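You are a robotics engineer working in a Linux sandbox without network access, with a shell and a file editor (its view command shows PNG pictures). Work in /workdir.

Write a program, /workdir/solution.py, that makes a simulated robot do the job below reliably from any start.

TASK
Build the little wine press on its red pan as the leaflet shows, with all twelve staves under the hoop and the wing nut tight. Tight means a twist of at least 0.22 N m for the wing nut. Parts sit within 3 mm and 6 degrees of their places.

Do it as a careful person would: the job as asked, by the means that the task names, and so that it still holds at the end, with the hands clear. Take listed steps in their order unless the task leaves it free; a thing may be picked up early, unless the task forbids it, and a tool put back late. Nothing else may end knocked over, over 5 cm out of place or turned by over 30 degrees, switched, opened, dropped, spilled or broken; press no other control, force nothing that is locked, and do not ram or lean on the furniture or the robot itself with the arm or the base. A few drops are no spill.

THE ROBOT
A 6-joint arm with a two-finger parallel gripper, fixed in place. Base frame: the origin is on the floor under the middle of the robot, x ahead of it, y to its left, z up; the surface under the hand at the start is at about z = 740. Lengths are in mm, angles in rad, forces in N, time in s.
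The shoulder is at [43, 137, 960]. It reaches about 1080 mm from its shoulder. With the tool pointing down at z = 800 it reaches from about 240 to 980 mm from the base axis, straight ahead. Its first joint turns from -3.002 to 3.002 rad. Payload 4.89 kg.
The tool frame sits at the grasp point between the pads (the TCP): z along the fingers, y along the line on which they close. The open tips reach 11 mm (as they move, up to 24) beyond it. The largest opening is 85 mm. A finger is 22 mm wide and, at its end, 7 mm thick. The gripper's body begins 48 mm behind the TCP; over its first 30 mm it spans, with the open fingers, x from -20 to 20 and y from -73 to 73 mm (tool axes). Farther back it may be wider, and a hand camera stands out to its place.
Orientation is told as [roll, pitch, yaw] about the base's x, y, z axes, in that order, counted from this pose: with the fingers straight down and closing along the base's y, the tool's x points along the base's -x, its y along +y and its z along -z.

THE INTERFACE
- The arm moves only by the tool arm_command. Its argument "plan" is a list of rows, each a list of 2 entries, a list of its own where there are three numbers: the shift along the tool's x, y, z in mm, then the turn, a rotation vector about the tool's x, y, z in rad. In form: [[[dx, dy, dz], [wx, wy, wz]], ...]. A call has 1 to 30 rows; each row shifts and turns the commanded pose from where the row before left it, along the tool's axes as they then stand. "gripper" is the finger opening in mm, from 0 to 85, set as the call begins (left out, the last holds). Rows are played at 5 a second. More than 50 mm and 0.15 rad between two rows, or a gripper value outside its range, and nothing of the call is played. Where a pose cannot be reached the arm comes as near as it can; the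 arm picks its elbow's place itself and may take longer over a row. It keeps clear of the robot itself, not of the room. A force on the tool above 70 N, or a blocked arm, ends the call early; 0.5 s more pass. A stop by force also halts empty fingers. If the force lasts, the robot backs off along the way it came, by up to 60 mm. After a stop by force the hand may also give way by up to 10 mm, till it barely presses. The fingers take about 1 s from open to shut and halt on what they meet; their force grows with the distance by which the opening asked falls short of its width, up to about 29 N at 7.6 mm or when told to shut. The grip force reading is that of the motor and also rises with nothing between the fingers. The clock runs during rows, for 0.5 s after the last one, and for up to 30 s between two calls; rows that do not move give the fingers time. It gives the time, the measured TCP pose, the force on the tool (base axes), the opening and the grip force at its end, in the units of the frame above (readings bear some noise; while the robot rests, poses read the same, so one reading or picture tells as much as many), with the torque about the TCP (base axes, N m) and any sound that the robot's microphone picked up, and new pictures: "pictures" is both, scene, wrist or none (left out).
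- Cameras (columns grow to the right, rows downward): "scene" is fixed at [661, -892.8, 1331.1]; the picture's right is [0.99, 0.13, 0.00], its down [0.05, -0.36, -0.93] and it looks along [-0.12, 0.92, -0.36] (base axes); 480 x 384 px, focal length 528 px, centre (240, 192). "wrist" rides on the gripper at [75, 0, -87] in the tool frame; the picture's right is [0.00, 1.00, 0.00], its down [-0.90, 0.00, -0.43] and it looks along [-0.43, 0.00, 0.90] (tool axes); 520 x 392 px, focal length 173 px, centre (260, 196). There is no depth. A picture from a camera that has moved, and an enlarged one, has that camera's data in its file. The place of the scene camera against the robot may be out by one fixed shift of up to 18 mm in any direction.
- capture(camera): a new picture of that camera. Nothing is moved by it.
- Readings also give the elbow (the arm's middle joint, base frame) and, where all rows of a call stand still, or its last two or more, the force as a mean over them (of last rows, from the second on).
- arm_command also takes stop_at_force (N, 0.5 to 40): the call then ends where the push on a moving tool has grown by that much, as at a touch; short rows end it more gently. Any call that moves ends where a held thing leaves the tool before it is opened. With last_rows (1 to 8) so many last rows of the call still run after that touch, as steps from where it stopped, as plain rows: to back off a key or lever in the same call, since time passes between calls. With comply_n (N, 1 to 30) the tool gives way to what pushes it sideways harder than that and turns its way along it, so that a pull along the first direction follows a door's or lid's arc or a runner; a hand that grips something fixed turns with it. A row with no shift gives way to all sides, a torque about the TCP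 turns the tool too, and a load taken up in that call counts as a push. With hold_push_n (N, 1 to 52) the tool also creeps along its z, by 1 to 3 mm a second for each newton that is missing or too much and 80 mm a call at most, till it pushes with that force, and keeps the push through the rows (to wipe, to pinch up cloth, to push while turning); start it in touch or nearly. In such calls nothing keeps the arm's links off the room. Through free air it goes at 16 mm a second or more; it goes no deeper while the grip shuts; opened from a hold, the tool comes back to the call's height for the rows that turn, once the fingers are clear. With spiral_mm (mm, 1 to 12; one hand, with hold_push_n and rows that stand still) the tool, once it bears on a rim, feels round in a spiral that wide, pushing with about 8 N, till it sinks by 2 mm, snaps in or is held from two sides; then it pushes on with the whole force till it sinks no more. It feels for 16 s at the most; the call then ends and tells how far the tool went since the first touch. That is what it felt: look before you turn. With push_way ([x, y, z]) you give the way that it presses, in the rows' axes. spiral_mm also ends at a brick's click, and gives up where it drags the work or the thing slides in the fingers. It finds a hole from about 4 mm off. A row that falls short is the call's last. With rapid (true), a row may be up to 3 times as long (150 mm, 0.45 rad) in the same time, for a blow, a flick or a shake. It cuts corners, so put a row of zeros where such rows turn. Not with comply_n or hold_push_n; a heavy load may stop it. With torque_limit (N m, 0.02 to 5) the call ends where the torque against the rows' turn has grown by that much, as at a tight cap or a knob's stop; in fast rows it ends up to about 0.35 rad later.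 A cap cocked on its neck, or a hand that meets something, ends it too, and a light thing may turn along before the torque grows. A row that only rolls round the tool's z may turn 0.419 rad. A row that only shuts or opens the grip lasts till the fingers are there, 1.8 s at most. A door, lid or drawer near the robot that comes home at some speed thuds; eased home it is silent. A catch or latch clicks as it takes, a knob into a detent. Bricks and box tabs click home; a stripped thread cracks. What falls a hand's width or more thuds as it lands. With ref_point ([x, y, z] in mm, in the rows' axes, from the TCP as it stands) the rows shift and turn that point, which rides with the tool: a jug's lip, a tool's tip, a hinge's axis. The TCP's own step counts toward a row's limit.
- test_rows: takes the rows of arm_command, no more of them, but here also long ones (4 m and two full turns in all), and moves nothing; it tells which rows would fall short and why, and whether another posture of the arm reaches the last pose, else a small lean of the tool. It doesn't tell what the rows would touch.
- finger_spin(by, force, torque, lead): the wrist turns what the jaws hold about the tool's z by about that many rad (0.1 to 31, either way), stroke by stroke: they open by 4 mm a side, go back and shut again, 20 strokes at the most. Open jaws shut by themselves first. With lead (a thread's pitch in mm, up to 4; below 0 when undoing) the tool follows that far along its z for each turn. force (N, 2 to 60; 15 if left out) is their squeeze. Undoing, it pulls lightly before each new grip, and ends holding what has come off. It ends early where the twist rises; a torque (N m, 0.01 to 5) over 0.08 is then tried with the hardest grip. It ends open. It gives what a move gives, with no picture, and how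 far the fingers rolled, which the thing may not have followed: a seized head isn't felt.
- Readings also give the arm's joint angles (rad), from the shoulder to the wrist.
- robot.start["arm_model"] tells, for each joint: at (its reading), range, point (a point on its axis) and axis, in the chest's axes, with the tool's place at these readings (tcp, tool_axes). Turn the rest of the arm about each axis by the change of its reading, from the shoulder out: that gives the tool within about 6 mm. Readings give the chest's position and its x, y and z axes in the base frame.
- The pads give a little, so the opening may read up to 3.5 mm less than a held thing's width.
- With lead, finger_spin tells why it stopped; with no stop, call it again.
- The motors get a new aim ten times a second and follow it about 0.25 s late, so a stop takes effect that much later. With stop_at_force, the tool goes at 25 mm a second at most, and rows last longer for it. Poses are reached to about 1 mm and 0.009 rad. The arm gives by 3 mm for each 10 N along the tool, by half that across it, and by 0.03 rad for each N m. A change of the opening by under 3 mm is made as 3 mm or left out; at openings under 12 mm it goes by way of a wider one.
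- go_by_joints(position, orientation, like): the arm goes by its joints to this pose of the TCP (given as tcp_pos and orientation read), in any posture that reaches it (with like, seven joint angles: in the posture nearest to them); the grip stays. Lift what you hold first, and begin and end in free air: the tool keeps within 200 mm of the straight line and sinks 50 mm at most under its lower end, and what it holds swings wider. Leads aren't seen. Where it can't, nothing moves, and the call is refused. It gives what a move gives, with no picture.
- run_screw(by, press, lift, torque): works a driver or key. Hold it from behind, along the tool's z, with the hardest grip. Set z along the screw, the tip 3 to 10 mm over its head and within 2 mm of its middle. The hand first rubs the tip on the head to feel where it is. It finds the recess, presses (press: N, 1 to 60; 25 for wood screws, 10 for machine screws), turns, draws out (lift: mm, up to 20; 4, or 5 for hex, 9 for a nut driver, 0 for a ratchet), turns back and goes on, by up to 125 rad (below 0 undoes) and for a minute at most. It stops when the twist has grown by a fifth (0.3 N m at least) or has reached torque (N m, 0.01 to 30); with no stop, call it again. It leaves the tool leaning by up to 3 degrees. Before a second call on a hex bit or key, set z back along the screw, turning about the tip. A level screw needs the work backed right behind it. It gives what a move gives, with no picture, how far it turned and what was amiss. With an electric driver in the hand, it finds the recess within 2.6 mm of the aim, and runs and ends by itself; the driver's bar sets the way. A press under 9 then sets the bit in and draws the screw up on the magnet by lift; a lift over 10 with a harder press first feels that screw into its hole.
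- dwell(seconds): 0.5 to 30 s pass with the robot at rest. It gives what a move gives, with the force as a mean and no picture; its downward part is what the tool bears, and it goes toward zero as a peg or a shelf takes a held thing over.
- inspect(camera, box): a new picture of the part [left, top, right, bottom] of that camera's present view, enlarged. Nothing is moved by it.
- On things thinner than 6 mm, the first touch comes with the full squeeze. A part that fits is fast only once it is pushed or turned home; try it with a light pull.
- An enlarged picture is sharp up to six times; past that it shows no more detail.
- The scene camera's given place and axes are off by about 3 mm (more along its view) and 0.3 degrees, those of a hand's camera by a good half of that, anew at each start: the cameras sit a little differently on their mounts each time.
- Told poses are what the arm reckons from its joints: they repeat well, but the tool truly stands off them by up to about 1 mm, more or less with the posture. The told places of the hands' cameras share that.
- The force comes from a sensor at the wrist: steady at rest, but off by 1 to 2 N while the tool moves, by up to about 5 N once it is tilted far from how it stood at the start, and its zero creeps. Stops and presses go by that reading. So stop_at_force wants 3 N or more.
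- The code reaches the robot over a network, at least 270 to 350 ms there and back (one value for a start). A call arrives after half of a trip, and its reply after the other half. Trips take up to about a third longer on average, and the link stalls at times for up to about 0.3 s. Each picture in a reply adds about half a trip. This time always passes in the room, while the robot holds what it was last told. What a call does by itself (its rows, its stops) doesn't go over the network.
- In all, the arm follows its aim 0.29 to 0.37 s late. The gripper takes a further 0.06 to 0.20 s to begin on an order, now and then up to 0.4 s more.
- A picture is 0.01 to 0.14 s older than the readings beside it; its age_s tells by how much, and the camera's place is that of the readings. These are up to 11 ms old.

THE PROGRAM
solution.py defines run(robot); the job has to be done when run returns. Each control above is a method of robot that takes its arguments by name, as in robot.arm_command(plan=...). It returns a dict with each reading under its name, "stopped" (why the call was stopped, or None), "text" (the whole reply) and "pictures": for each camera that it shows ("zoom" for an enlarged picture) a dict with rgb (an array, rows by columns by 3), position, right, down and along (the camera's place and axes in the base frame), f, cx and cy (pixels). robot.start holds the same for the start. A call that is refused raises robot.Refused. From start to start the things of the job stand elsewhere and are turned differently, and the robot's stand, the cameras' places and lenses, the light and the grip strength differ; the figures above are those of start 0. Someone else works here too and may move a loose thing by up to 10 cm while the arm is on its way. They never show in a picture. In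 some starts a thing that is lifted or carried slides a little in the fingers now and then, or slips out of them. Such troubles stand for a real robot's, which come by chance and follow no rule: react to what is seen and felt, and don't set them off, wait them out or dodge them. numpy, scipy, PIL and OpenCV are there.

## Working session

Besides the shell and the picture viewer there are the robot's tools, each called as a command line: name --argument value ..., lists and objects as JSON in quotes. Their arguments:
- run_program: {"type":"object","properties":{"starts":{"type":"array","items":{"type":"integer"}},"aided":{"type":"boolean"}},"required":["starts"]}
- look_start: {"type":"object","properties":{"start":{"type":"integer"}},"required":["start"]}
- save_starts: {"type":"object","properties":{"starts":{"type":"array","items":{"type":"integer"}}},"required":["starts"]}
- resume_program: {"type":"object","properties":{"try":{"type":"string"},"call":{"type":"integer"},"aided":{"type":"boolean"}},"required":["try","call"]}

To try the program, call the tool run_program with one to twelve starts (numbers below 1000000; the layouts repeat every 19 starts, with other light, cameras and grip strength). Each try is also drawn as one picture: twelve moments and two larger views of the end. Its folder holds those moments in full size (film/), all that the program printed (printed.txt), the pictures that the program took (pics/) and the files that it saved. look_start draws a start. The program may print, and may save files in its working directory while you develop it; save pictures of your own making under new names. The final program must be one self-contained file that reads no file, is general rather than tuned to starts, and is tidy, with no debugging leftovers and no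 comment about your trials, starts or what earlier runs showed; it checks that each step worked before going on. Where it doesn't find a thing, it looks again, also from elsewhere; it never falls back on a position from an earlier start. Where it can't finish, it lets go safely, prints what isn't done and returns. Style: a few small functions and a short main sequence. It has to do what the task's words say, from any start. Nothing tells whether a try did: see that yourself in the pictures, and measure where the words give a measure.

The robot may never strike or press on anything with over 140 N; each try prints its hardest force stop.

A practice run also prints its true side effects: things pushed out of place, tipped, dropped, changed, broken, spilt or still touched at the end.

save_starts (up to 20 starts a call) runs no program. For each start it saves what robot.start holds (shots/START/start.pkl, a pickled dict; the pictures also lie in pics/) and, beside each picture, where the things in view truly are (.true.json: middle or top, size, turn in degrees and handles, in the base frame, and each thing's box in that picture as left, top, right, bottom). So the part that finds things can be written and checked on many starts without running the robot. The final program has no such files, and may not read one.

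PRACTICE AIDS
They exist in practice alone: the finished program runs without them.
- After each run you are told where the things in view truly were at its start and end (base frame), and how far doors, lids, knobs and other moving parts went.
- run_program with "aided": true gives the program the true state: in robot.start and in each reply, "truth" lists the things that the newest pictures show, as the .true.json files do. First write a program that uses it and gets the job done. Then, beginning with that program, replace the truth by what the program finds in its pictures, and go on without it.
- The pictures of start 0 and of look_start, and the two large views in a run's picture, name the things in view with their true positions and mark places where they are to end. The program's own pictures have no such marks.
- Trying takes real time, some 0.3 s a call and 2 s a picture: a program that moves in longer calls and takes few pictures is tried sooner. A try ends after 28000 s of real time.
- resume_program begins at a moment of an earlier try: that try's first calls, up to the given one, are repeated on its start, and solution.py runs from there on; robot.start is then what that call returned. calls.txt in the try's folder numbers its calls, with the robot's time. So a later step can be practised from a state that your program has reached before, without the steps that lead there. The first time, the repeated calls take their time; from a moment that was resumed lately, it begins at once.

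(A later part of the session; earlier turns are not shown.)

View /workdir/tmp/a.png

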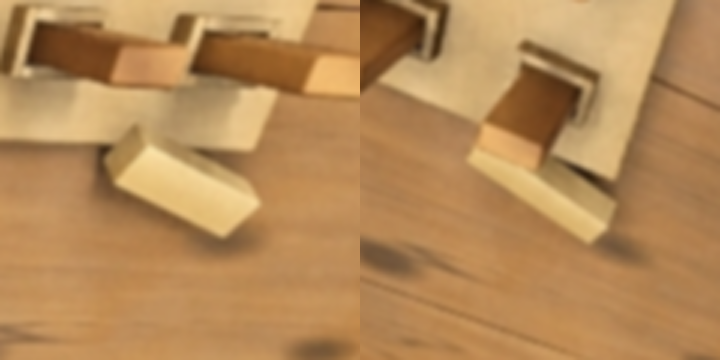

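```bash
cd /workdir && wc -l src/*.py && cat src/a_geo.py src/b_parts.py
```

```text
  188 src/a_geo.py
  117 src/b_parts.py
  152 src/c_fit.py
   67 src/d_find.py
  178 src/e_arm.py
   59 src/f_pan.py
  142 src/g_bench.py
   75 src/h_plan.py
  360 src/i_work.py
 1338 total
"""Builds the little wine press: half-moon boards, blocks, plate, staves, hoop, washer, wing nut.

Every part is found by matching a model of its edges to pictures of the hand's camera. A grasp is
chosen that is in reach and clear of the other things both where the part lies and where it goes;
a part that lies wrongly is first stood upright. Lengths are in mm, poses are 4 x 4 matrices.
"""
import contextlib
import functools
import itertools

import cv2
import numpy as np
from scipy import ndimage
from scipy.spatial.transform import Rotation

UP = np.array([0.0, 0.0, 1.0])


class Stuck(Exception):
    """The job cannot go on."""


class Mishap(Exception):
    """A part is not where it was thought to be, so the step begins anew."""


# ---------------------------------------------------------------- poses

def pose(shift=(0, 0, 0), turn=(0, 0, 0)):
    """A pose from a shift and a rotation vector."""
    T = np.eye(4)
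    T[:3, :3] = cv2.Rodrigues(np.array(turn, float))[0]
    T[:3, 3] = shift
    return T


def flat(x, y, z, yaw=0.0):
    return pose((x, y, z), (0, 0, yaw))


def inv(T):
    return np.linalg.inv(T)


def apply(T, points):
    return np.asarray(points, float) @ T[:3, :3].T + T[:3, 3]


def moved(T, shift=(0, 0, 0), turn=(0, 0, 0)):
    """T shifted, and turned about its own origin, along the base's axes."""
    out = pose(T[:3, 3] + shift, turn)
    out[:3, :3] = out[:3, :3] @ T[:3, :3]
    return out


def turn_of(T):
    return Rotation.from_matrix(T[:3, :3]).as_rotvec()


def yaw_of(T):
    return np.arctan2(T[1, 0], T[0, 0])


def norm(v):
    return np.linalg.norm(v, axis=-1)


def unit(v):
    return v / np.maximum(norm(v), 1e-9)[..., None]


def angle(a, b):
    return np.arccos(np.clip(unit(a) @ unit(b), -1, 1))


def wrap(a):
    return (a + np.pi) % (2 * np.pi) - np.pi


# ---------------------------------------------------------------- shapes

def circle(radius, corners=36, phase=0.0):
    a = phase + np.arange(corners) * 2 * np.pi / corners
    return radius * np.c_[np.cos(a), np.sin(a)]


def rect(x0, x1, y0, y1):
    return np.array([[x0, y0], [x1, y0], [x1, y1], [x0, y1]], float)


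def at_height(outline, z):
    return np.c_[outline, np.full(len(outline), float(z))]


class Solid:
    """A convex prism over an outline; it may taper upward, have a round bore, and have chamfered edges."""

    def __init__(self, outline, z0, z1, taper=1.0, bore=0.0, chamfer=0.0):
        self.low, self.high = at_height(outline, z0), at_height(outline * taper, z1)
        self.bore, self.chamfer = bore, chamfer
        sides = unit(np.cross(np.roll(self.low, -1, 0) - self.low, self.high - self.low))
        self.normals = np.vstack([sides, UP, -UP])
        self.offsets = np.r_[np.sum(sides * self.low, 1), z1, -z0]

    def edges(self):
        """Each edge as its two ends and the normals of the faces that meet in it."""
        n = len(self.low)
        for i in range(n):
            j, side = (i + 1) % n, self.normals[i]
            yield self.low[i], self.low[j], side, -UP
            yield self.high[i], self.high[j], side, UP
            yield self.low[j], self.high[j], side, self.normals[j]
        if self.bore:
            yield from loop_edges(at_height(circle(self.bore, 24), self.high[0, 2]), UP)
            yield from loop_edges(at_height(circle(self.bore, 24), self.low[0, 2]), -UP)

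    def holds(self, points):
        inside = np.all(points @ self.normals.T < self.offsets, -1)
        return inside & (norm(points[..., :2]) >= self.bore)

    def hides(self, points, eye):
        """Which points the solid hides from the eye."""
        way = eye - points
        room, rate = self.offsets - 0.4 - points @ self.normals.T, way @ self.normals.T
        t = room / np.where(np.abs(rate) < 1e-9, 1e-9, rate)
        enter, leave = np.where(rate < 0, t, 0).max(1), np.where(rate >= 0, t, 1).min(1)
        hidden = np.maximum(enter, 0) < np.minimum(leave, 1)
        if self.bore:
            widest = np.maximum(*(norm((points + way * s[:, None])[:, :2]) for s in (enter, leave)))
            hidden &= widest > self.bore + 0.4
        return hidden


def box(x0, x1, y0, y1, z0, z1, chamfer=0.0):
    return Solid(rect(x0, x1, y0, y1), z0, z1, chamfer=chamfer)


def loop_edges(corners, normal):
    for a, b in zip(corners, np.roll(corners, -1, 0)):
        yield a, b, normal, normal


class Shape:
    """Solids and lines drawn on level faces, with points spread along all their edges."""

    def __init__(self, solids, lines=(), step=2.5):
        self.solids = solids
        edges = [(*e, s.chamfer) for s in solids for e in s.edges()] + [(*e, 0) for c in lines for e in loop_edges(c, UP)]
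        samples = []
        for a, b, first, second, chamfer in edges:
            length = norm(b - a) - 2 * chamfer
            count = max(1, int(round(length / step)))
            for t in chamfer + length * (np.arange(count) + 0.5) / count:
                samples.append([a + unit(b - a) * t, unit(b - a), first, second, [chamfer] * 3])
        samples = np.array(samples)
        points, first, second = samples[:, 0], samples[:, 2], samples[:, 3]
        bend = np.sum(first * second, 1)
        filled = sum(self.holds(points + 0.2 * (i * first + j * second)) for i in (-1, 1) for j in (-1, 1))
        keep = (bend > 0.9) | (filled % 2 == 1)
        self.points, self.tangents, self.first, self.second, self.chamfer = samples[keep].transpose(1, 0, 2)
        self.sharp = ((bend < 0.9) | (bend > 0.99999))[keep]
        self.low, self.high = self.points.min(0), self.points.max(0)
        self.middle, self.radius = (self.low + self.high) / 2, norm(self.high - self.low) / 2

    def holds(self, points):
        return np.any([s.holds(points) for s in self.solids], 0)

    def hides(self, points, eye):
        return np.any([s.hides(points, eye) for s in self.solids], 0)

    def outline(self, eye):
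        """Indices of the edge points that show from the eye."""
        first, second = (np.sum(n * (eye - self.points), 1) > 0 for n in (self.first, self.second))
        shown = np.flatnonzero(np.where(self.sharp, first | second, first != second))
        return shown[~self.hides(self.points[shown], eye)]

    def seen_from(self, eye, shown):
        """Where these edge points appear, given the chamfers, and how surely."""
        points, first, second, chamfer = (a[shown] for a in (self.points, self.first, self.second, self.chamfer))
        facing = [np.sum(n * unit(eye - points), 1)[:, None] for n in (first, second)]
        crease = np.minimum(*facing) > 0
        front, back = np.where(facing[0] > facing[1], first, second), np.where(facing[0] > facing[1], second, first)
        inward = np.where(crease, (first + second) / 2, np.where(sum(facing) > 0, front, back))
        return points - chamfer * inward, 1 / (1 + chamfer[:, :1] * crease)


def spread_round(middle, radius):
    return middle + radius * np.vstack([np.eye(3), -np.eye(3)])


# ---------------------------------------------------------------- the kit

FLOOR, POCKET_TOP, SPINDLE_TOP, POCKET_RADIUS = 35.0, 50.0, 141.0, 60.0
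BOARD_THICKNESS = 10.0


def pan_shape():
    walls = [at_height(circle(r / np.cos(np.pi / 12), 12, np.pi / 12), POCKET_TOP) for r in (50.7, 69.75)]
    pocket = at_height(rect(POCKET_RADIUS - 6.6, POCKET_RADIUS + 6.6, -12.6, 12.6), POCKET_TOP)
    pockets = [apply(flat(0, 0, 0, k * np.pi / 6), pocket) for k in range(12)]
    spindle = [Solid(circle(6, 24), FLOOR, SPINDLE_TOP - 1), Solid(circle(6, 24), SPINDLE_TOP - 1, SPINDLE_TOP, 5 / 6)]
    return Shape(spindle, walls + pockets + [at_height(circle(95.5, 72), POCKET_TOP - 0.5)])


def moon_shape():
    start = np.arcsin(8 / 49)
    a = np.linspace(start, np.pi - start, 21)
    ear = np.array([[8.1, 3], [48.9, 3], [49 * np.cos(start), 8], [8.1, 8]])
    return Shape([Solid(49 * np.c_[np.cos(a), np.sin(a)], 0, 14), Solid(ear, 0, 14), Solid((ear * [-1, 1])[::-1], 0, 14),
                  box(-35.8, 35.8, 16.3, 32, 14, 27.8), box(-16.7, 16.7, 16.3, 32, 27.8, 31.8)])


PAN = pan_shape()
PAN_BODY = Shape([Solid(circle(97), 0, FLOOR), Solid(circle(97), FLOOR, POCKET_TOP, bore=90), box(-6, 6, -128, -95, 0, 40),
                  Solid(circle(71), FLOOR, POCKET_TOP, bore=51), Solid(circle(6), FLOOR, SPINDLE_TOP)], step=9)
RIB_AND_SPOUT = Shape([box(-4.5, 4.5, -125, -98, 30, 36)], [at_height(rect(s, s + 38, -1.5, 1.5), FLOOR + 7) for s in (-47, 9)])
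BOARD = Shape([box(-158, 158, -134, 134, 0, BOARD_THICKNESS)], step=4)
SOCKET = Shape([box(-11, 11, -17, 17, -42.5, -26.5)], [at_height(rect(-7, 7, -13, 13), -26.5)])
RACK_PLACES = [(x, y) for x in (-4, 61, 126) for y in (-97.5, -32.5, 32.5, 97.5)]
RACK = Shape([solid for x, y in RACK_PLACES for solid in (box(x - 6, x + 6, y - 12, y + 12, 26, 95, 1.5),
                                                          box(x - 11, x + 11, y - 17, y + 17, 10, 26))], step=6)


def fingertip(gap):
    """How far the tips reach beyond the TCP at this opening."""
    return np.sqrt(57.5 ** 2 - (gap / 2 - 5.5) ** 2) - 33.3


class Grip:
    """The tool's pose in a part's frame, the width that it closes on, and how little it is liked."""

    def __init__(self, tool, width, cost):
        self.tool, self.width, self.cost = tool, width, cost


def grips(points, up, across, width, bite, leans, cost=0.0):
    """Grips from the side `up` that close along `across`, lean about that line, and reach `bite` mm below a point."""
    found, up = [], unit(np.array(up, float))
    for (rank, point), side, lean in itertools.product(enumerate(points), (1, -1), np.radians(leans)):
        y = side * unit(np.array(across, float))
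        T = pose(point - up * (bite - 11 * abs(np.sin(lean))))
        T[:3, :3] = np.c_[np.cross(y, -up), y, -up]
        found.append(Grip(T @ pose(turn=(0, lean, 0)) @ pose((0, 0, -fingertip(width))), width, cost + 0.1 * rank + abs(lean)))
    return found


class Kind:
    """A sort of part.

    `tint` tests its colour, given as red, green and blue over the table's; `twins` are the turns that leave it
    alike; `rests` are the ways it can lie other than upright, as a tip about x after a turn about z, in degrees.
    """

    def __init__(self, name, shape, tint, twins, grips, rests):
        self.name, self.shape, self.tint, self.twins = name, shape, tint, twins
        self.grips = sorted(grips, key=lambda grip: grip.cost)
        self.rests = [pose(turn=(tip, 0, 0)) @ flat(0, 0, 0, turn) for tip, turn in np.radians([(0, 0), *rests])]

    def lying(self, grounds, rest):
        """All the poses in which the part can lie in this way on these grounds, with its middle over the origin."""
        alike = sum((rest @ twin @ inv(rest))[2, 2] > 0.99 for twin in self.twins)
        size = norm(apply(rest, self.shape.points - self.shape.middle)[:, :2]).max()
        yaws = np.arange(0, 2 * np.pi / alike, 6 / size) if alike < 12 else [0]
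        return [T for ground in grounds for T in resting(self.shape, rest, ground, yaws)]


def spins(count):
    return [flat(0, 0, 0, 2 * np.pi * k / count) for k in range(count)]


def both(first, second):
    return [a @ b for a in first for b in second]


X, Y, Z = np.eye(3)
OVER = [np.eye(4), pose(turn=(np.pi, 0, 0))]
LEANS = (0, 5, -5, 10, -10, 16, -16, 23, -23, 30, -30)
STEEP = (*LEANS, 37, -37, 45, -45, 54, -54)
ALONG_STAVE = [(0, 0, z) for z in (25, 31, 19, 12, 6, 0)]

MOON = Kind("half-moon board", moon_shape(), lambda r, g, b: g < 1.15, spins(1),
            grips([(0, 25.5, 22)], Z, X, 72, 5, STEEP) + grips([(x, 24.2, 22) for x in (-24, 24)], Z, Y, 16, 5, LEANS, 0.5),
            [(90, 0), (145, 0), (210, 0)])
BLOCK = Kind("pale block", Shape([box(-9, 9, -33, 33, -9, 9, 1)]), lambda r, g, b: g > 1.03,
             both(OVER, [pose(turn=(0, k * np.pi / 2, 0)) for k in range(4)]),
             grips([(0, 0, 0)], Z, Y, 66, 5, STEEP) + grips([(0, y, 0) for y in (0, 12, 24)], Z, X, 18, 3, STEEP, 0.5),
             [(90, 0)])
PLATE = Kind("red plate", Shape([Solid(circle(37.8, 48), 0, 7, bore=6.7), Solid(circle(15), 7, 21, bore=6.7)]),
             lambda r, g, b: r > 1.1 * g, spins(24), grips([(0, 0, 14)], Z, Y, 30, 5, LEANS), [(150, 0)])
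STAVE = Kind("oak stave", Shape([box(-6, 6, -12, 12, -42.5, 42.5, 1.5)]), lambda r, g, b: g < 1.12 * r and b < 1.35 * r,
             both(OVER, spins(2)), grips([(0, 0, 34)], Z, X, 12, 12, LEANS) + grips([(0, 0, 34)], Z, Y, 24, 7, LEANS, 0.3)
             + grips(ALONG_STAVE, X, Y, 24, 3.5, STEEP, 1) + grips(ALONG_STAVE, Y, X, 12, 7, STEEP, 1),
             [(90, 90), (90, 0)])
HOOP = Kind("hoop", Shape([Solid(circle(74.9, 72), 0, 14, 72 / 74.9, bore=69), Solid(circle(72, 72), 14, 17, 71.4 / 72, bore=53)]),
            lambda r, g, b: r < 0.95 * min(b, 1), spins(24), grips([(0, 62.2, 10)], Z, Y, 23, 7, LEANS), [(180, 0)])
WASHER = Kind("brass washer", Shape([Solid(circle(16), -4.5, 4.5, bore=6.7)], step=1.5), lambda r, g, b: True,
              both(OVER, spins(24)), grips([(0, 0, 0)], Z, Y, 32, 2.5, LEANS), [(90, 0)])
NUT = Kind("wing nut", Shape([Solid(circle(13), 0, 26, bore=6.5), box(12, 28.8, -4.2, 4.2, 11.8, 31.7),
                              box(-28.8, -12, -4.2, 4.2, 11.8, 31.7)], step=1.5), lambda r, g, b: r < 0.95 * min(b, 1),
           spins(2), grips([(0, 0, 22)], Z, X, 58, 8, LEANS)
           + [g for s in (0, 0.08, -0.08, 0.16, -0.16) for g in grips([(0, 0, 19)], Y + s * X, X - s * Y, 57, 9.5, STEEP, 1 + abs(s))]
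           + grips([(x, 0, 21.7) for x in (28, -28)], Y, Z, 20, 7, LEANS[:7], 0.5) + grips([(0, 0, -1)], Y, X, 26, 6, [0], 1),
           [(90, 0), (90, 16), (90, -16), (180, 0)])
HUB_GRIP = grips([(0, 0, 17)], Z, Y, 26, 8, [0])[0]
KIT = {HOOP: 1, MOON: 2, PLATE: 1, NUT: 1, WASHER: 1, BLOCK: 2, STAVE: 12}
```

```bash
cd /workdir && cat src/c_fit.py src/d_find.py
```

```text
# ---------------------------------------------------------------- fitting models to pictures

class View:
    """A picture of the hand's camera, with the pose of the camera and the things that block its sight."""

    def __init__(self, picture, mount, hand=None):
        self.told = np.eye(4)
        axes = np.array([picture[k] for k in ("right", "down", "along")], float).T
        self.told[:3, :3] = Rotation.from_matrix(axes).as_matrix()
        self.told[:3, 3] = picture["position"]
        self.camera = self.told @ mount
        self.f, self.centre = picture["f"], np.array([picture["cx"], picture["cy"]]) - 0.5
        self.image = cv2.GaussianBlur(np.float32(picture["rgb"]), (0, 0), 0.8)
        self.blockers = [hand] if hand else []
        self.open = np.ones(self.image.shape[:2], np.float32)
        for solid in hand[0].solids if hand else []:
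            corners = self.project(apply(hand[1], np.vstack([solid.low, solid.high])))[0]
            cv2.fillConvexPoly(self.open, cv2.convexHull(np.int32(np.clip(corners, -2e4, 2e4))), 0)

    def project(self, points):
        """Pixels and depths of points."""
        local = (points - self.camera[:3, 3]) @ self.camera[:3, :3]
        depth = np.maximum(local[..., 2], 1.0)
        return self.centre + self.f * local[..., :2] / depth[..., None], depth

    def covers(self, pixels, border=2):
        return np.all((pixels > border) & (pixels < np.array(self.image.shape[1::-1]) - 1 - border), -1)

    def colours(self, pixels, image=None):
        x, y = np.float32(pixels[..., 0]), np.float32(pixels[..., 1])
        return cv2.remap(self.image if image is None else image, x, y, cv2.INTER_LINEAR, borderMode=cv2.BORDER_REPLICATE)

    def shows(self, points, blockers=()):
        """Which points lie in the picture with nothing known in front of them."""
        seen, eye = self.covers(self.project(points)[0], 4), self.camera[:3, 3]
        for shape, T in [*self.blockers, *blockers]:
            way, to_middle = unit(points - eye), apply(T, shape.middle) - eye
            near = np.flatnonzero(seen & (norm(np.cross(way, to_middle)) < shape.radius + 2))
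            if len(near):
                back = inv(T)
                seen[near] = ~shape.hides(apply(back, points[near]), apply(back, eye))
        return seen


def visible_edges(shape, T, view, blockers):
    shown = shape.outline(apply(inv(T), view.camera[:3, 3]))
    return shown[view.shows(apply(T, shape.points[shown]), blockers)]


def edge_peaks(points, tangents, view, reach):
    """Looks across each model edge for picture edges: the way across, and their offsets (mm) and strengths."""
    pixels, depth = view.project(points)
    along = unit(view.project(points + tangents)[0] - pixels)
    across, scale = along[:, ::-1] * [1, -1], (view.f / depth)[:, None]
    stride, spacing = np.maximum(0.5, reach * scale / 14), np.maximum(1.2, 0.5 * scale)
    steps = np.arange(-16, 17) * stride
    line = pixels[:, None] + steps[..., None] * across[:, None]
    strips = [view.colours(line + (k * spacing * along)[:, None]) for k in (-2, -1, 0, 1, 2)]
    profile = np.mean(strips, 0)
    slope = norm(profile[:, 2:] - profile[:, :-2]) / (2 * stride)
    skew = norm(np.mean(strips[:2], 0) - np.mean(strips[3:], 0))[:, 1:-1] / (3 * spacing)
    contrast = (np.maximum(slope - skew, 0) / (norm(profile[:, 1:-1]) + 60))[:, 1:-1]
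    strength = contrast ** 2 / (contrast ** 2 + 0.008 ** 2) * np.clip(1 + 0.1 * np.log(contrast / 0.06 + 1e-3), 0, 1)
    strength *= (slope[:, 1:-1] >= slope[:, 2:]) & (slope[:, 1:-1] >= slope[:, :-2])
    best = np.argsort(-strength, 1)[:, :4]
    a, b, c = (np.take_along_axis(slope, best + k, 1) for k in range(3))
    offsets = (best - 14 + np.clip((a - c) / np.minimum(2 * (a - 2 * b + c), -1e-6), -0.5, 0.5)) * stride
    return across, offsets / scale, np.take_along_axis(strength, best, 1)


def edge_rows(shape, T, view, blockers, reach, frame):
    """How each edge moves with a small move of the frame or the camera, what lies near it, a pixel's size, its weight."""
    shown = visible_edges(shape, T, view, blockers)
    if len(shown) < 5:
        return None
    points, sure = shape.seen_from(apply(inv(T), view.camera[:3, 3]), shown)
    points, tangents = apply(T, points), shape.tangents[shown] @ T[:3, :3].T
    across, offsets, strengths = edge_peaks(points, tangents, view, reach)
    local = apply(inv(view.camera), points)
    push = np.c_[across, -np.sum(across * local[:, :2], 1) / local[:, 2]]
    framed = push @ view.camera[:3, :3].T @ frame[:3, :3]
    rows = np.c_[framed, np.cross(apply(inv(frame), points), framed), -push, -np.cross(local, push)]
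    lengths = norm(np.cross(tangents, unit(points - view.camera[:3, 3])))
    return rows * sure, offsets * sure, strengths, local[:, 2:] / view.f, lengths * sure[:, 0]


def best_step(rows, offsets, strengths, pixel, lengths, spread, drift, steps, width):
    """Refines the trial steps by weighted least squares. Gives the best, and the share of the edges that it matches."""
    prior, products = np.diag(1 / spread ** 2), (rows[:, :, None] * rows[:, None]).reshape(len(rows), -1)
    for slack in np.geomspace(width, 0.4, 7):
        miss = offsets - (steps @ rows.T)[..., None]
        belief = strengths * np.exp(-0.5 * (miss / np.maximum(slack, 0.6 * pixel)) ** 2)
        weight = lengths[:, None] * belief / (belief.sum(-1, keepdims=True) + 0.3)
        pull = np.sum(weight * miss, -1) @ rows - (drift + steps) @ prior
        steps = steps + np.linalg.solve((weight.sum(-1) @ products).reshape(-1, *prior.shape) + prior, pull[..., None])[..., 0]
    matched = belief.max(-1) @ lengths
    best = np.argmax(matched - np.sum(((drift + steps) / spread) ** 2, 1))
    return steps[best], matched[best] / (lengths.sum() + 3)


FREE = (30, 30, 30, 0.7, 0.7, 0.7)
UPRIGHT = (30, 30, 3, 1e-4, 1e-4, 0.7)
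SETTLED = (5, 5, 5, 0.25, 0.25, 0.3)
RACKED = (3, 3, 0.5, 0.02, 0.02, 0.025)
LEVEL = (30, 30, 0.05, 1e-4, 1e-4, 0.7)
FIXED = (1e-5,) * 6
SEAT = (2, 2, 3, 0.004, 0.004, 0.004)


def fit(shape, T, views, blockers=(), spread=FREE, reach=5.0, trials=24, frame=None):
    """Moves the shape onto the edges in the pictures. Gives its pose and the share of its edges that match.

    `spread` tells how far it may shift and turn, along the axes of `frame` or else about its middle; six more
    values let the camera's seat on the hand move too.
    """
    frame = pose(apply(T, shape.middle)) if frame is None else frame
    spread, drift, share = np.array(spread, float), np.zeros(len(spread)), 0.0
    levers = norm(np.cross(apply(inv(frame) @ T, shape.points)[:, None], np.eye(3))).max(0)
    scatter = np.minimum(spread, 0.4 * reach / np.resize(np.r_[1, 1, 1, levers], len(spread)))
    steps = np.random.default_rng(0).normal(size=(trials, len(spread))) * scatter * (np.arange(trials) > 0)[:, None]
    for reach in (reach, min(reach, 2.5), min(reach, 1.5)):
        found = [edges for edges in (edge_rows(shape, T, view, blockers, reach, frame) for view in views) if edges]
        if not found:
            return T, 0.0
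        rows, *peaks = (np.concatenate(part) for part in zip(*found))
        step, share = best_step(rows[:, :len(spread)], *peaks, spread, drift, steps, max(0.4, reach / 4))
        T, drift, steps = frame @ pose(step[:3], step[3:6]) @ inv(frame) @ T, drift + step, steps[:1]
        frame = frame @ pose(step[:3])
        for view in views if len(step) > 6 else ():
            view.camera = view.camera @ pose(step[6:9], step[9:])
    return T, share


def share_of(shape, T, views, blockers=()):
    """The share of the shape's edges that the pictures show at this pose."""
    return fit(shape, T, views, blockers, FIXED, 1.5, 1)[1]


def colour_of(shape, T, views, blockers=()):
    """The median colour of the shape's faces, just inside their edges."""
    found = [np.zeros((0, 3))]
    for view in views:
        shown = visible_edges(shape, T, view, blockers)
        points, first, second = (a[shown[shape.sharp[shown]]] for a in (shape.points, shape.first, shape.second))
        way = unit(apply(inv(T), view.camera[:3, 3]) - points)
        inner = np.vstack([(points - 3 * b)[(np.sum(a * way, 1) > 0.4) & (np.sum(a * b, 1) < 0.9)]
                           for a, b in ((first, second), (second, first))])
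        if len(inner):
            found.append(view.colours(view.project(apply(T, inner))[0][None])[0])
    return np.median(np.vstack(found), 0) if len(found) > 1 else np.zeros(3)


# ---------------------------------------------------------------- searching for things

class EdgeMap:
    """The edges that several pictures agree on, in level layers over a patch of the table."""

    def __init__(self, views, low, high, cell):
        self.views, self.low, self.cell, self.layers = views, np.array(low, float), cell, {}
        x, y = (np.arange(a, b, cell) for a, b in zip(low, high))
        self.grid = np.stack(np.meshgrid(x, y), -1)
        self.pitch = 2 * cell

    def layer(self, level):
        """Edge directions at one height, as complex numbers of twice the angle and of size 0 to 1."""
        if level not in self.layers:
            points = np.dstack([self.grid, np.full(self.grid.shape[:2], level * self.pitch)])
            total, count = 0.0, 0.0
            for view in self.views:
                pixels = view.project(points)[0]
                seen = view.covers(pixels) & (view.colours(pixels, view.open) > 0.5)
                image = np.log(view.colours(pixels) + 25)
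                gx, gy = (cv2.Sobel(image, cv2.CV_32F, *d, scale=1 / 8) for d in ((1, 0), (0, 1)))
                cos, sin, power = (cv2.GaussianBlur(np.sum(a, 2), (0, 0), 0.7) for a in (gx * gx - gy * gy, 2 * gx * gy, gx * gx + gy * gy))
                strongest = cv2.dilate(power, np.ones((3, 3)))
                total = total + seen * (cos + 1j * sin) / (0.5 * power + 0.5 * strongest + 0.015 ** 2)
                count = count + seen
            self.layers[level] = np.complex64(total / np.maximum(count, 1.3))
        return self.layers[level]

    def score(self, points, tangents):
        """For each cell, how well these edges match with the origin over it."""
        margin = int(np.abs(points[:, :2]).max() / self.cell) + 2
        rows, columns = self.grid.shape[:2]
        total = np.zeros((rows + 2 * margin, columns + 2 * margin), np.complex64)
        phases = np.complex64(-np.exp(-2j * np.arctan2(tangents[:, 1], tangents[:, 0])))
        for (x, y), z, phase in zip(margin - np.int32(np.round(points[:, :2] / self.cell)), points[:, 2], phases):
            total[y:y + rows, x:x + columns] += self.layer(int(round(z / self.pitch))) * phase
        return total.real[margin:-margin, margin:-margin] / (len(points) + 3)

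    def search(self, shape, poses, count):
        """The best places for a shape that takes one of these turns and heights, as (score, pose)."""
        best, which = np.full(self.grid.shape[:2], -1.0), np.zeros(self.grid.shape[:2], int)
        for k, T in enumerate(poses):
            score = self.score(*top_edges(shape, T))
            which[score > best] = k
            best = np.maximum(best, score)
        peaks = np.argwhere(best == ndimage.maximum_filter(best, int(14 / self.cell) | 1))
        peaks = sorted(map(tuple, peaks), key=lambda cell: -best[cell])[:count]
        return [(best[cell], moved(poses[which[cell]], (*self.grid[cell], 0))) for cell in peaks]


def top_edges(shape, T, most=70):
    """Points and directions of the edges that show from straight above."""
    up = T[2, :3]
    shown = shape.outline(shape.middle + 1e4 * up)
    facing = np.maximum(shape.first[shown] @ up, shape.second[shown] @ up) > 0.3
    shown = shown[(facing | ~shape.sharp[shown]) & (np.abs(shape.tangents[shown] @ up) < 0.6)]
    shown = shown[np.unique(np.linspace(0, len(shown) - 1, most).astype(int))]
    return apply(T, shape.points[shown]), shape.tangents[shown] @ T[:3, :3].T


def resting(shape, rest, ground, yaws):
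    """Poses with the shape's middle over the origin, lying in this way on the ground."""
    middle = apply(rest, shape.middle)
    lying = moved(rest, (-middle[0], -middle[1], ground - apply(rest, shape.points)[:, 2].min()))
    return [flat(0, 0, 0, yaw) @ lying for yaw in yaws]
```

```bash
cd /workdir && cat src/e_arm.py src/f_pan.py
```

```text
# ---------------------------------------------------------------- the arm

DOWN = np.diag([-1.0, 1.0, -1.0, 1.0])
CAMERA = np.array([75.0, 0.0, -87.0])
OPEN = 85.0
MAST, MAST_ROOM = np.array([-103.0, -162.0]), 113.0
SCATTER = np.diag(np.repeat([0.4, 0.003], 3) ** 2)


def hand_boxes(gap):
    """The hand as boxes (x0, x1, y0, y1, z0, z1) in the tool frame; the last three lie behind the camera's sight."""
    tip, y = fingertip(gap), gap / 2
    finger = [(-11, 11, y, y + 7.5, tip - 38, tip), (-8, 8, y, y + 13, tip - 38, tip - 8),
              (-14, 14, y + 1, y + 22, tip - 50, tip - 36), (-20, 20, y + 1, y + 32, -70, tip - 44)]
    mirrored = [(x0, x1, -y1, -y0, z0, z1) for x0, x1, y0, y1, z0, z1 in finger]
    return np.array(finger + mirrored + [(-20, 20, -73, 73, -80, -48), (-64, 38, -75, 75, -125, -78),
                                         (-43, 43, -43, 43, -240, -100), (38, 100, -16, 16, -130, -79)], float)


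@functools.lru_cache(None)
def hand_shape(gap):
    return Shape([box(*b) for b in hand_boxes(gap)[:-3]], step=50)


class Reach:
    """Where the arm's joints stand for a pose of the tool, with the elbow up."""

    def __init__(self, start):
        model = start["arm_model"]
        points, side = np.array(model["point"]) + start["chest position"], np.array(model["axis"][1])
        self.shoulder = points[0]
        self.upper, self.fore = (norm(np.cross(points[b] - points[a], side)) for a, b in ((1, 3), (3, 4)))
        self.offset = (points[5] - points[0]) @ side
        self.wrist = abs((points[6] - points[5]) @ np.array(model["axis"][5]))
        self.tool = (np.array(model["tcp"]) + start["chest position"] - points[5]) @ np.array(model["tool_axes"][2])

    def wrist_axes(self, position, way):
        """The wrist's middle, the direction of the elbow's axis, and that of the wrist's second axis."""
        middle = position - self.tool * way
        x, y = (middle - self.shoulder)[:2]
        heading = np.arctan2(y, x) - np.arcsin(min(1.0, self.offset / np.hypot(x, y)))
        side = np.array([-np.sin(heading), np.cos(heading), 0])
        return middle, side, unit(np.cross(way, side))

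    def bends(self, position, way):
        """The two ends of the forearm, the direction of the elbow's axis, and how far the arm is stretched."""
        middle, side, axis = self.wrist_axes(position, way)
        span = middle - self.wrist * axis - self.offset * side - self.shoulder
        along = (self.upper ** 2 - self.fore ** 2 + span @ span) / (2 * norm(span))
        elbow = unit(span) * along + np.cross(unit(span), side) * np.sqrt(max(0.0, self.upper ** 2 - along ** 2))
        return self.shoulder + elbow, self.shoulder + span, side, norm(span)

    def lack(self, position, way):
        """By how much the arm would be overstretched, or too near to the mast on its stand."""
        elbow, end, side, stretch = self.bends(position, way)
        limbs = np.vstack([np.linspace(elbow, end, 12), np.linspace(elbow, elbow + self.offset * side, 5)])
        return max(stretch + 10 - self.upper - self.fore, MAST_ROOM - norm(limbs[:, :2] - MAST).min())

    def roll(self, T):
        axis = self.wrist_axes(T[:3, 3], T[:3, 2])[2]
        return np.arctan2(axis @ T[:3, 1], -axis @ T[:3, 0])

    def allows(self, T):
        _, _, side, stretch = self.bends(T[:3, 3], T[:3, 2])
        return stretch > 230 and abs(self.roll(T)) < 2.95 and abs(side @ T[:3, 2]) < 0.93 and self.lack(T[:3, 3], T[:3, 2]) < 0

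    def leaning(self, position, way):
        """The tool's direction, leaned as far as it takes to reach the position."""
        for _ in range(80):
            lack = self.lack(position, way)
            if lack < 0:
                break
            slope = np.array([self.lack(position, unit(way + 0.003 * axis)) - lack for axis in np.eye(3)])
            way = unit(way - 0.01 * unit(slope))
        return way

    def tool_pose(self, position, way, roll):
        way = self.leaning(position, unit(way))
        x = -self.wrist_axes(position, way)[2]
        T = pose(position)
        T[:3, :3] = np.c_[x, np.cross(way, x), way]
        return T @ flat(0, 0, 0, roll)

    def links(self, T):
        """Middles of balls of 65 mm radius that hold the wrist and the forearm."""
        middle, side, axis = self.wrist_axes(T[:3, 3], T[:3, 2])
        elbow, end = self.bends(T[:3, 3], T[:3, 2])[:2]
        bend = middle - self.wrist * axis
        return np.vstack([middle, (middle + bend) / 2, bend, (bend + end) / 2, np.linspace(end, elbow, 6)])

    def between(self, A, B, step=35.0):
        """Poses on the straight way from A to B, the last one included, starting and ending softly."""
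        rolls = self.roll(A), self.roll(B)
        size = max(norm(B[:3, 3] - A[:3, 3]) / step, (abs(rolls[1] - rolls[0]) + angle(A[:3, 2], B[:3, 2])) / 0.12)
        weights = np.ones(int(np.ceil(size)) + 1)
        weights[[0, -1]] = 0.5
        shares = np.cumsum(weights) / weights.sum()
        return [self.tool_pose(*((1 - s) * a + s * b for a, b in ((A[:3, 3], B[:3, 3]), (A[:3, 2], B[:3, 2]), rolls)))
                for s in shares]


class Arm:
    """Sends poses as rows, and keeps track of where the tool is and where it is told to be."""

    def __init__(self, robot):
        self.robot, self.reach, self.mount = robot, Reach(robot.start), np.eye(4)
        self.read(robot.start)
        self.aim, self.doubt = self.at, SCATTER
        picture = robot.start["pictures"]["wrist"]
        self.camera = inv(self.at) @ View(picture, self.mount).told
        self.f, self.size = picture["f"], np.array(picture["rgb"].shape[1::-1])

    def read(self, reply):
        self.reply, self.gap, self.stopped = reply, reply["finger_gap"], reply["stopped"]
        self.at = pose(reply["tcp_pos"], Rotation.from_euler("xyz", reply["orientation"]).as_rotvec()) @ DOWN

    def send(self, poses, **options):
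        steps = [inv(a) @ b for a, b in zip([self.aim] + poses, poses)]
        try:
            self.read(self.robot.arm_command(plan=[[s[:3, 3].tolist(), turn_of(s).tolist()] for s in steps], **options))
        except self.robot.Refused as refusal:
            raise Mishap(f"a move was refused ({refusal})") from refusal
        self.track(poses[-1])
        if self.stopped and "left the tool" in self.stopped:
            raise Mishap("the part slipped out of the fingers")

    def track(self, aim):
        """Rows are steps from a commanded pose that is never told, so a Kalman filter follows it by the readings."""
        back, miss = inv(aim) @ self.aim, inv(aim) @ self.at
        miss = np.r_[miss[:3, 3], turn_of(miss)]
        if self.stopped or norm(miss[:3]) > 4 or norm(miss[3:]) > 0.03:
            self.aim, self.doubt = self.at, SCATTER
            return
        carry = np.kron(np.eye(2), back[:3, :3])
        carry[:3, 3:] = np.cross(back[:3, 3], back[:3, :3].T).T
        doubt = carry @ self.doubt @ carry.T + 0.03 * SCATTER
        gain = doubt @ inv(doubt + SCATTER)
        self.aim, self.doubt = aim @ pose(*np.split(gain @ miss, 2)), doubt - gain @ doubt

    def follow(self, poses, **options):
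        """Goes through the poses; false where the move was stopped or fell short."""
        fine, last = [], self.aim
        for T in poses:
            shift, turn = T[:3, 3] - last[:3, 3], turn_of(T @ inv(last))
            count = int(max(norm(shift) / 44, norm(turn) / 0.135)) + 1
            fine += [moved(last, shift * k / count, turn * k / count) for k in range(1, count + 1)]
            last = T
        last = self.aim
        for rows in np.array_split(fine, (len(fine) + 28) // 29):
            self.send([last] * (last is not self.aim) + list(rows), **options)
            last = rows[-1]
            if self.stopped or norm((self.at - last)[:3, 3]) > 15:
                return False
        return True

    def line(self, T, step=20.0, **options):
        count = int(norm(T[:3, 3] - self.aim[:3, 3]) / step) + 1
        shift, turn = T[:3, 3] - self.aim[:3, 3], turn_of(T @ inv(self.aim))
        return self.follow([moved(self.aim, shift * k / count, turn * k / count) for k in range(1, count + 1)], **options)

    def jaws(self, gap):
        self.send([self.aim] * 3, gripper=float(np.clip(gap, 0, OPEN)))

    def view(self, picture):
        return View(picture, self.mount, (hand_shape(round(self.gap)), self.at))

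    def look(self, points=None, window=None):
        """A picture enlarged round these points, or to this window of the camera's whole view."""
        if window is None:
            local = apply(inv(self.at @ self.camera), points)
            pixels = self.size / 2 + self.f * local[:, :2] / np.maximum(local[:, 2:], 20)
            middle = np.clip((pixels.min(0) + pixels.max(0)) / 2, 0, self.size)
            half = self.size / 2 * np.clip(np.max((np.ptp(pixels, axis=0) + 6) / self.size), 1 / 6, 1)
            middle = np.clip(middle, half, self.size - half)
            window = [*(middle - half), *(middle + half)]
        return self.view(self.robot.inspect(camera="wrist", box=[int(round(v)) for v in window])["pictures"]["zoom"])


# ---------------------------------------------------------------- the pan, and the camera's seat

TABLE, HIGH = 740.0, 360.0
AHEAD = (110, 0, 410, 226)
PAN_VIEWS = ([(roll, lean, -20, 0, -175) for roll, lean in ((2.4, 0), (1.2, 0.35), (0, 0.4), (-1.2, -0.3), (-2.4, 0))]
             + [(0, 0, -60, y, -300) for y in (-230, 230)])


def around(arm, radius, azimuth, roll=0.0):
    """A pose high over the table, given round the arm's first joint and short of the mast."""
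    azimuth = np.clip(azimuth, -1.7, 2.0)
    x, y = arm.reach.shoulder[:2] + radius * np.array([np.cos(azimuth), np.sin(azimuth)])
    return arm.reach.tool_pose(np.array([x, y, TABLE + HIGH]), -UP, roll)


def azimuth_of(arm, T):
    x, y = (T[:3, 3] - arm.reach.shoulder)[:2]
    return np.arctan2(y, x)


def spot_pan(arm):
    """The pan's pose, but for its twelve like turns, if it shows from where the hand is."""
    whole, below = arm.look(window=(0, 0, *arm.size)), arm.at[:2, 3]
    poses = [flat(0, 0, TABLE, yaw) for yaw in np.radians(range(0, 30, 6))]
    found = [fit(PAN, T, [whole], spread=LEVEL, reach=12)
             for _, T in EdgeMap([whole], below - 550, below + 550, 3).search(PAN, poses, 8)]
    for T, _ in sorted(found, key=lambda item: -item[1])[:2]:
        T, share = fit(PAN, T, [arm.look(apply(T, PAN.points))], spread=UPRIGHT, reach=10, trials=80)
        print("pan?", T[:3, 3].round(), round(share, 2))  #D
        if share > 0.5:
            return T
    return None


def find_pan(arm):
    """The pan's pose: the origin under the spindle on the table, x along the rib, the spout toward -y."""
    first = azimuth_of(arm, arm.at)
    for offset in (0, 0.6, -0.6, 1.2, -1.2, 1.8, -1.8):
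        if offset:
            arm.follow(arm.reach.between(arm.aim, around(arm, 600, first + offset)))
        pan = spot_pan(arm)
        if pan is None:
            continue
        arm.follow(arm.reach.between(arm.aim, around(arm, norm((pan[:3, 3] - arm.reach.shoulder)[:2]), azimuth_of(arm, pan))))
        views, top = [], apply(pan, (0, 0, POCKET_TOP))
        for roll, lean, *place in PAN_VIEWS:
            way = arm.reach.tool_pose(top, -UP, roll) @ pose(turn=(0, lean, 0))
            arm.follow(arm.reach.between(arm.aim, way @ pose(place)))
            views.append(arm.look(apply(pan, at_height(circle(128), POCKET_TOP))))
        pan, share = fit(PAN, pan, views, spread=UPRIGHT + SEAT, reach=8, trials=60)
        turns = [pan @ turn for turn in spins(12)]
        scores = [share_of(RIB_AND_SPOUT, T, views, [(PAN, T)]) for T in turns]
        print("pan", pan[:3, 3].round(2), round(share, 2), np.sort(scores)[-3:].round(2))  #D
        if share > 0.55:
            arm.mount = inv(views[0].told) @ views[0].camera
            return turns[np.argmax(scores)]
    raise Stuck("the pan was not found")
```

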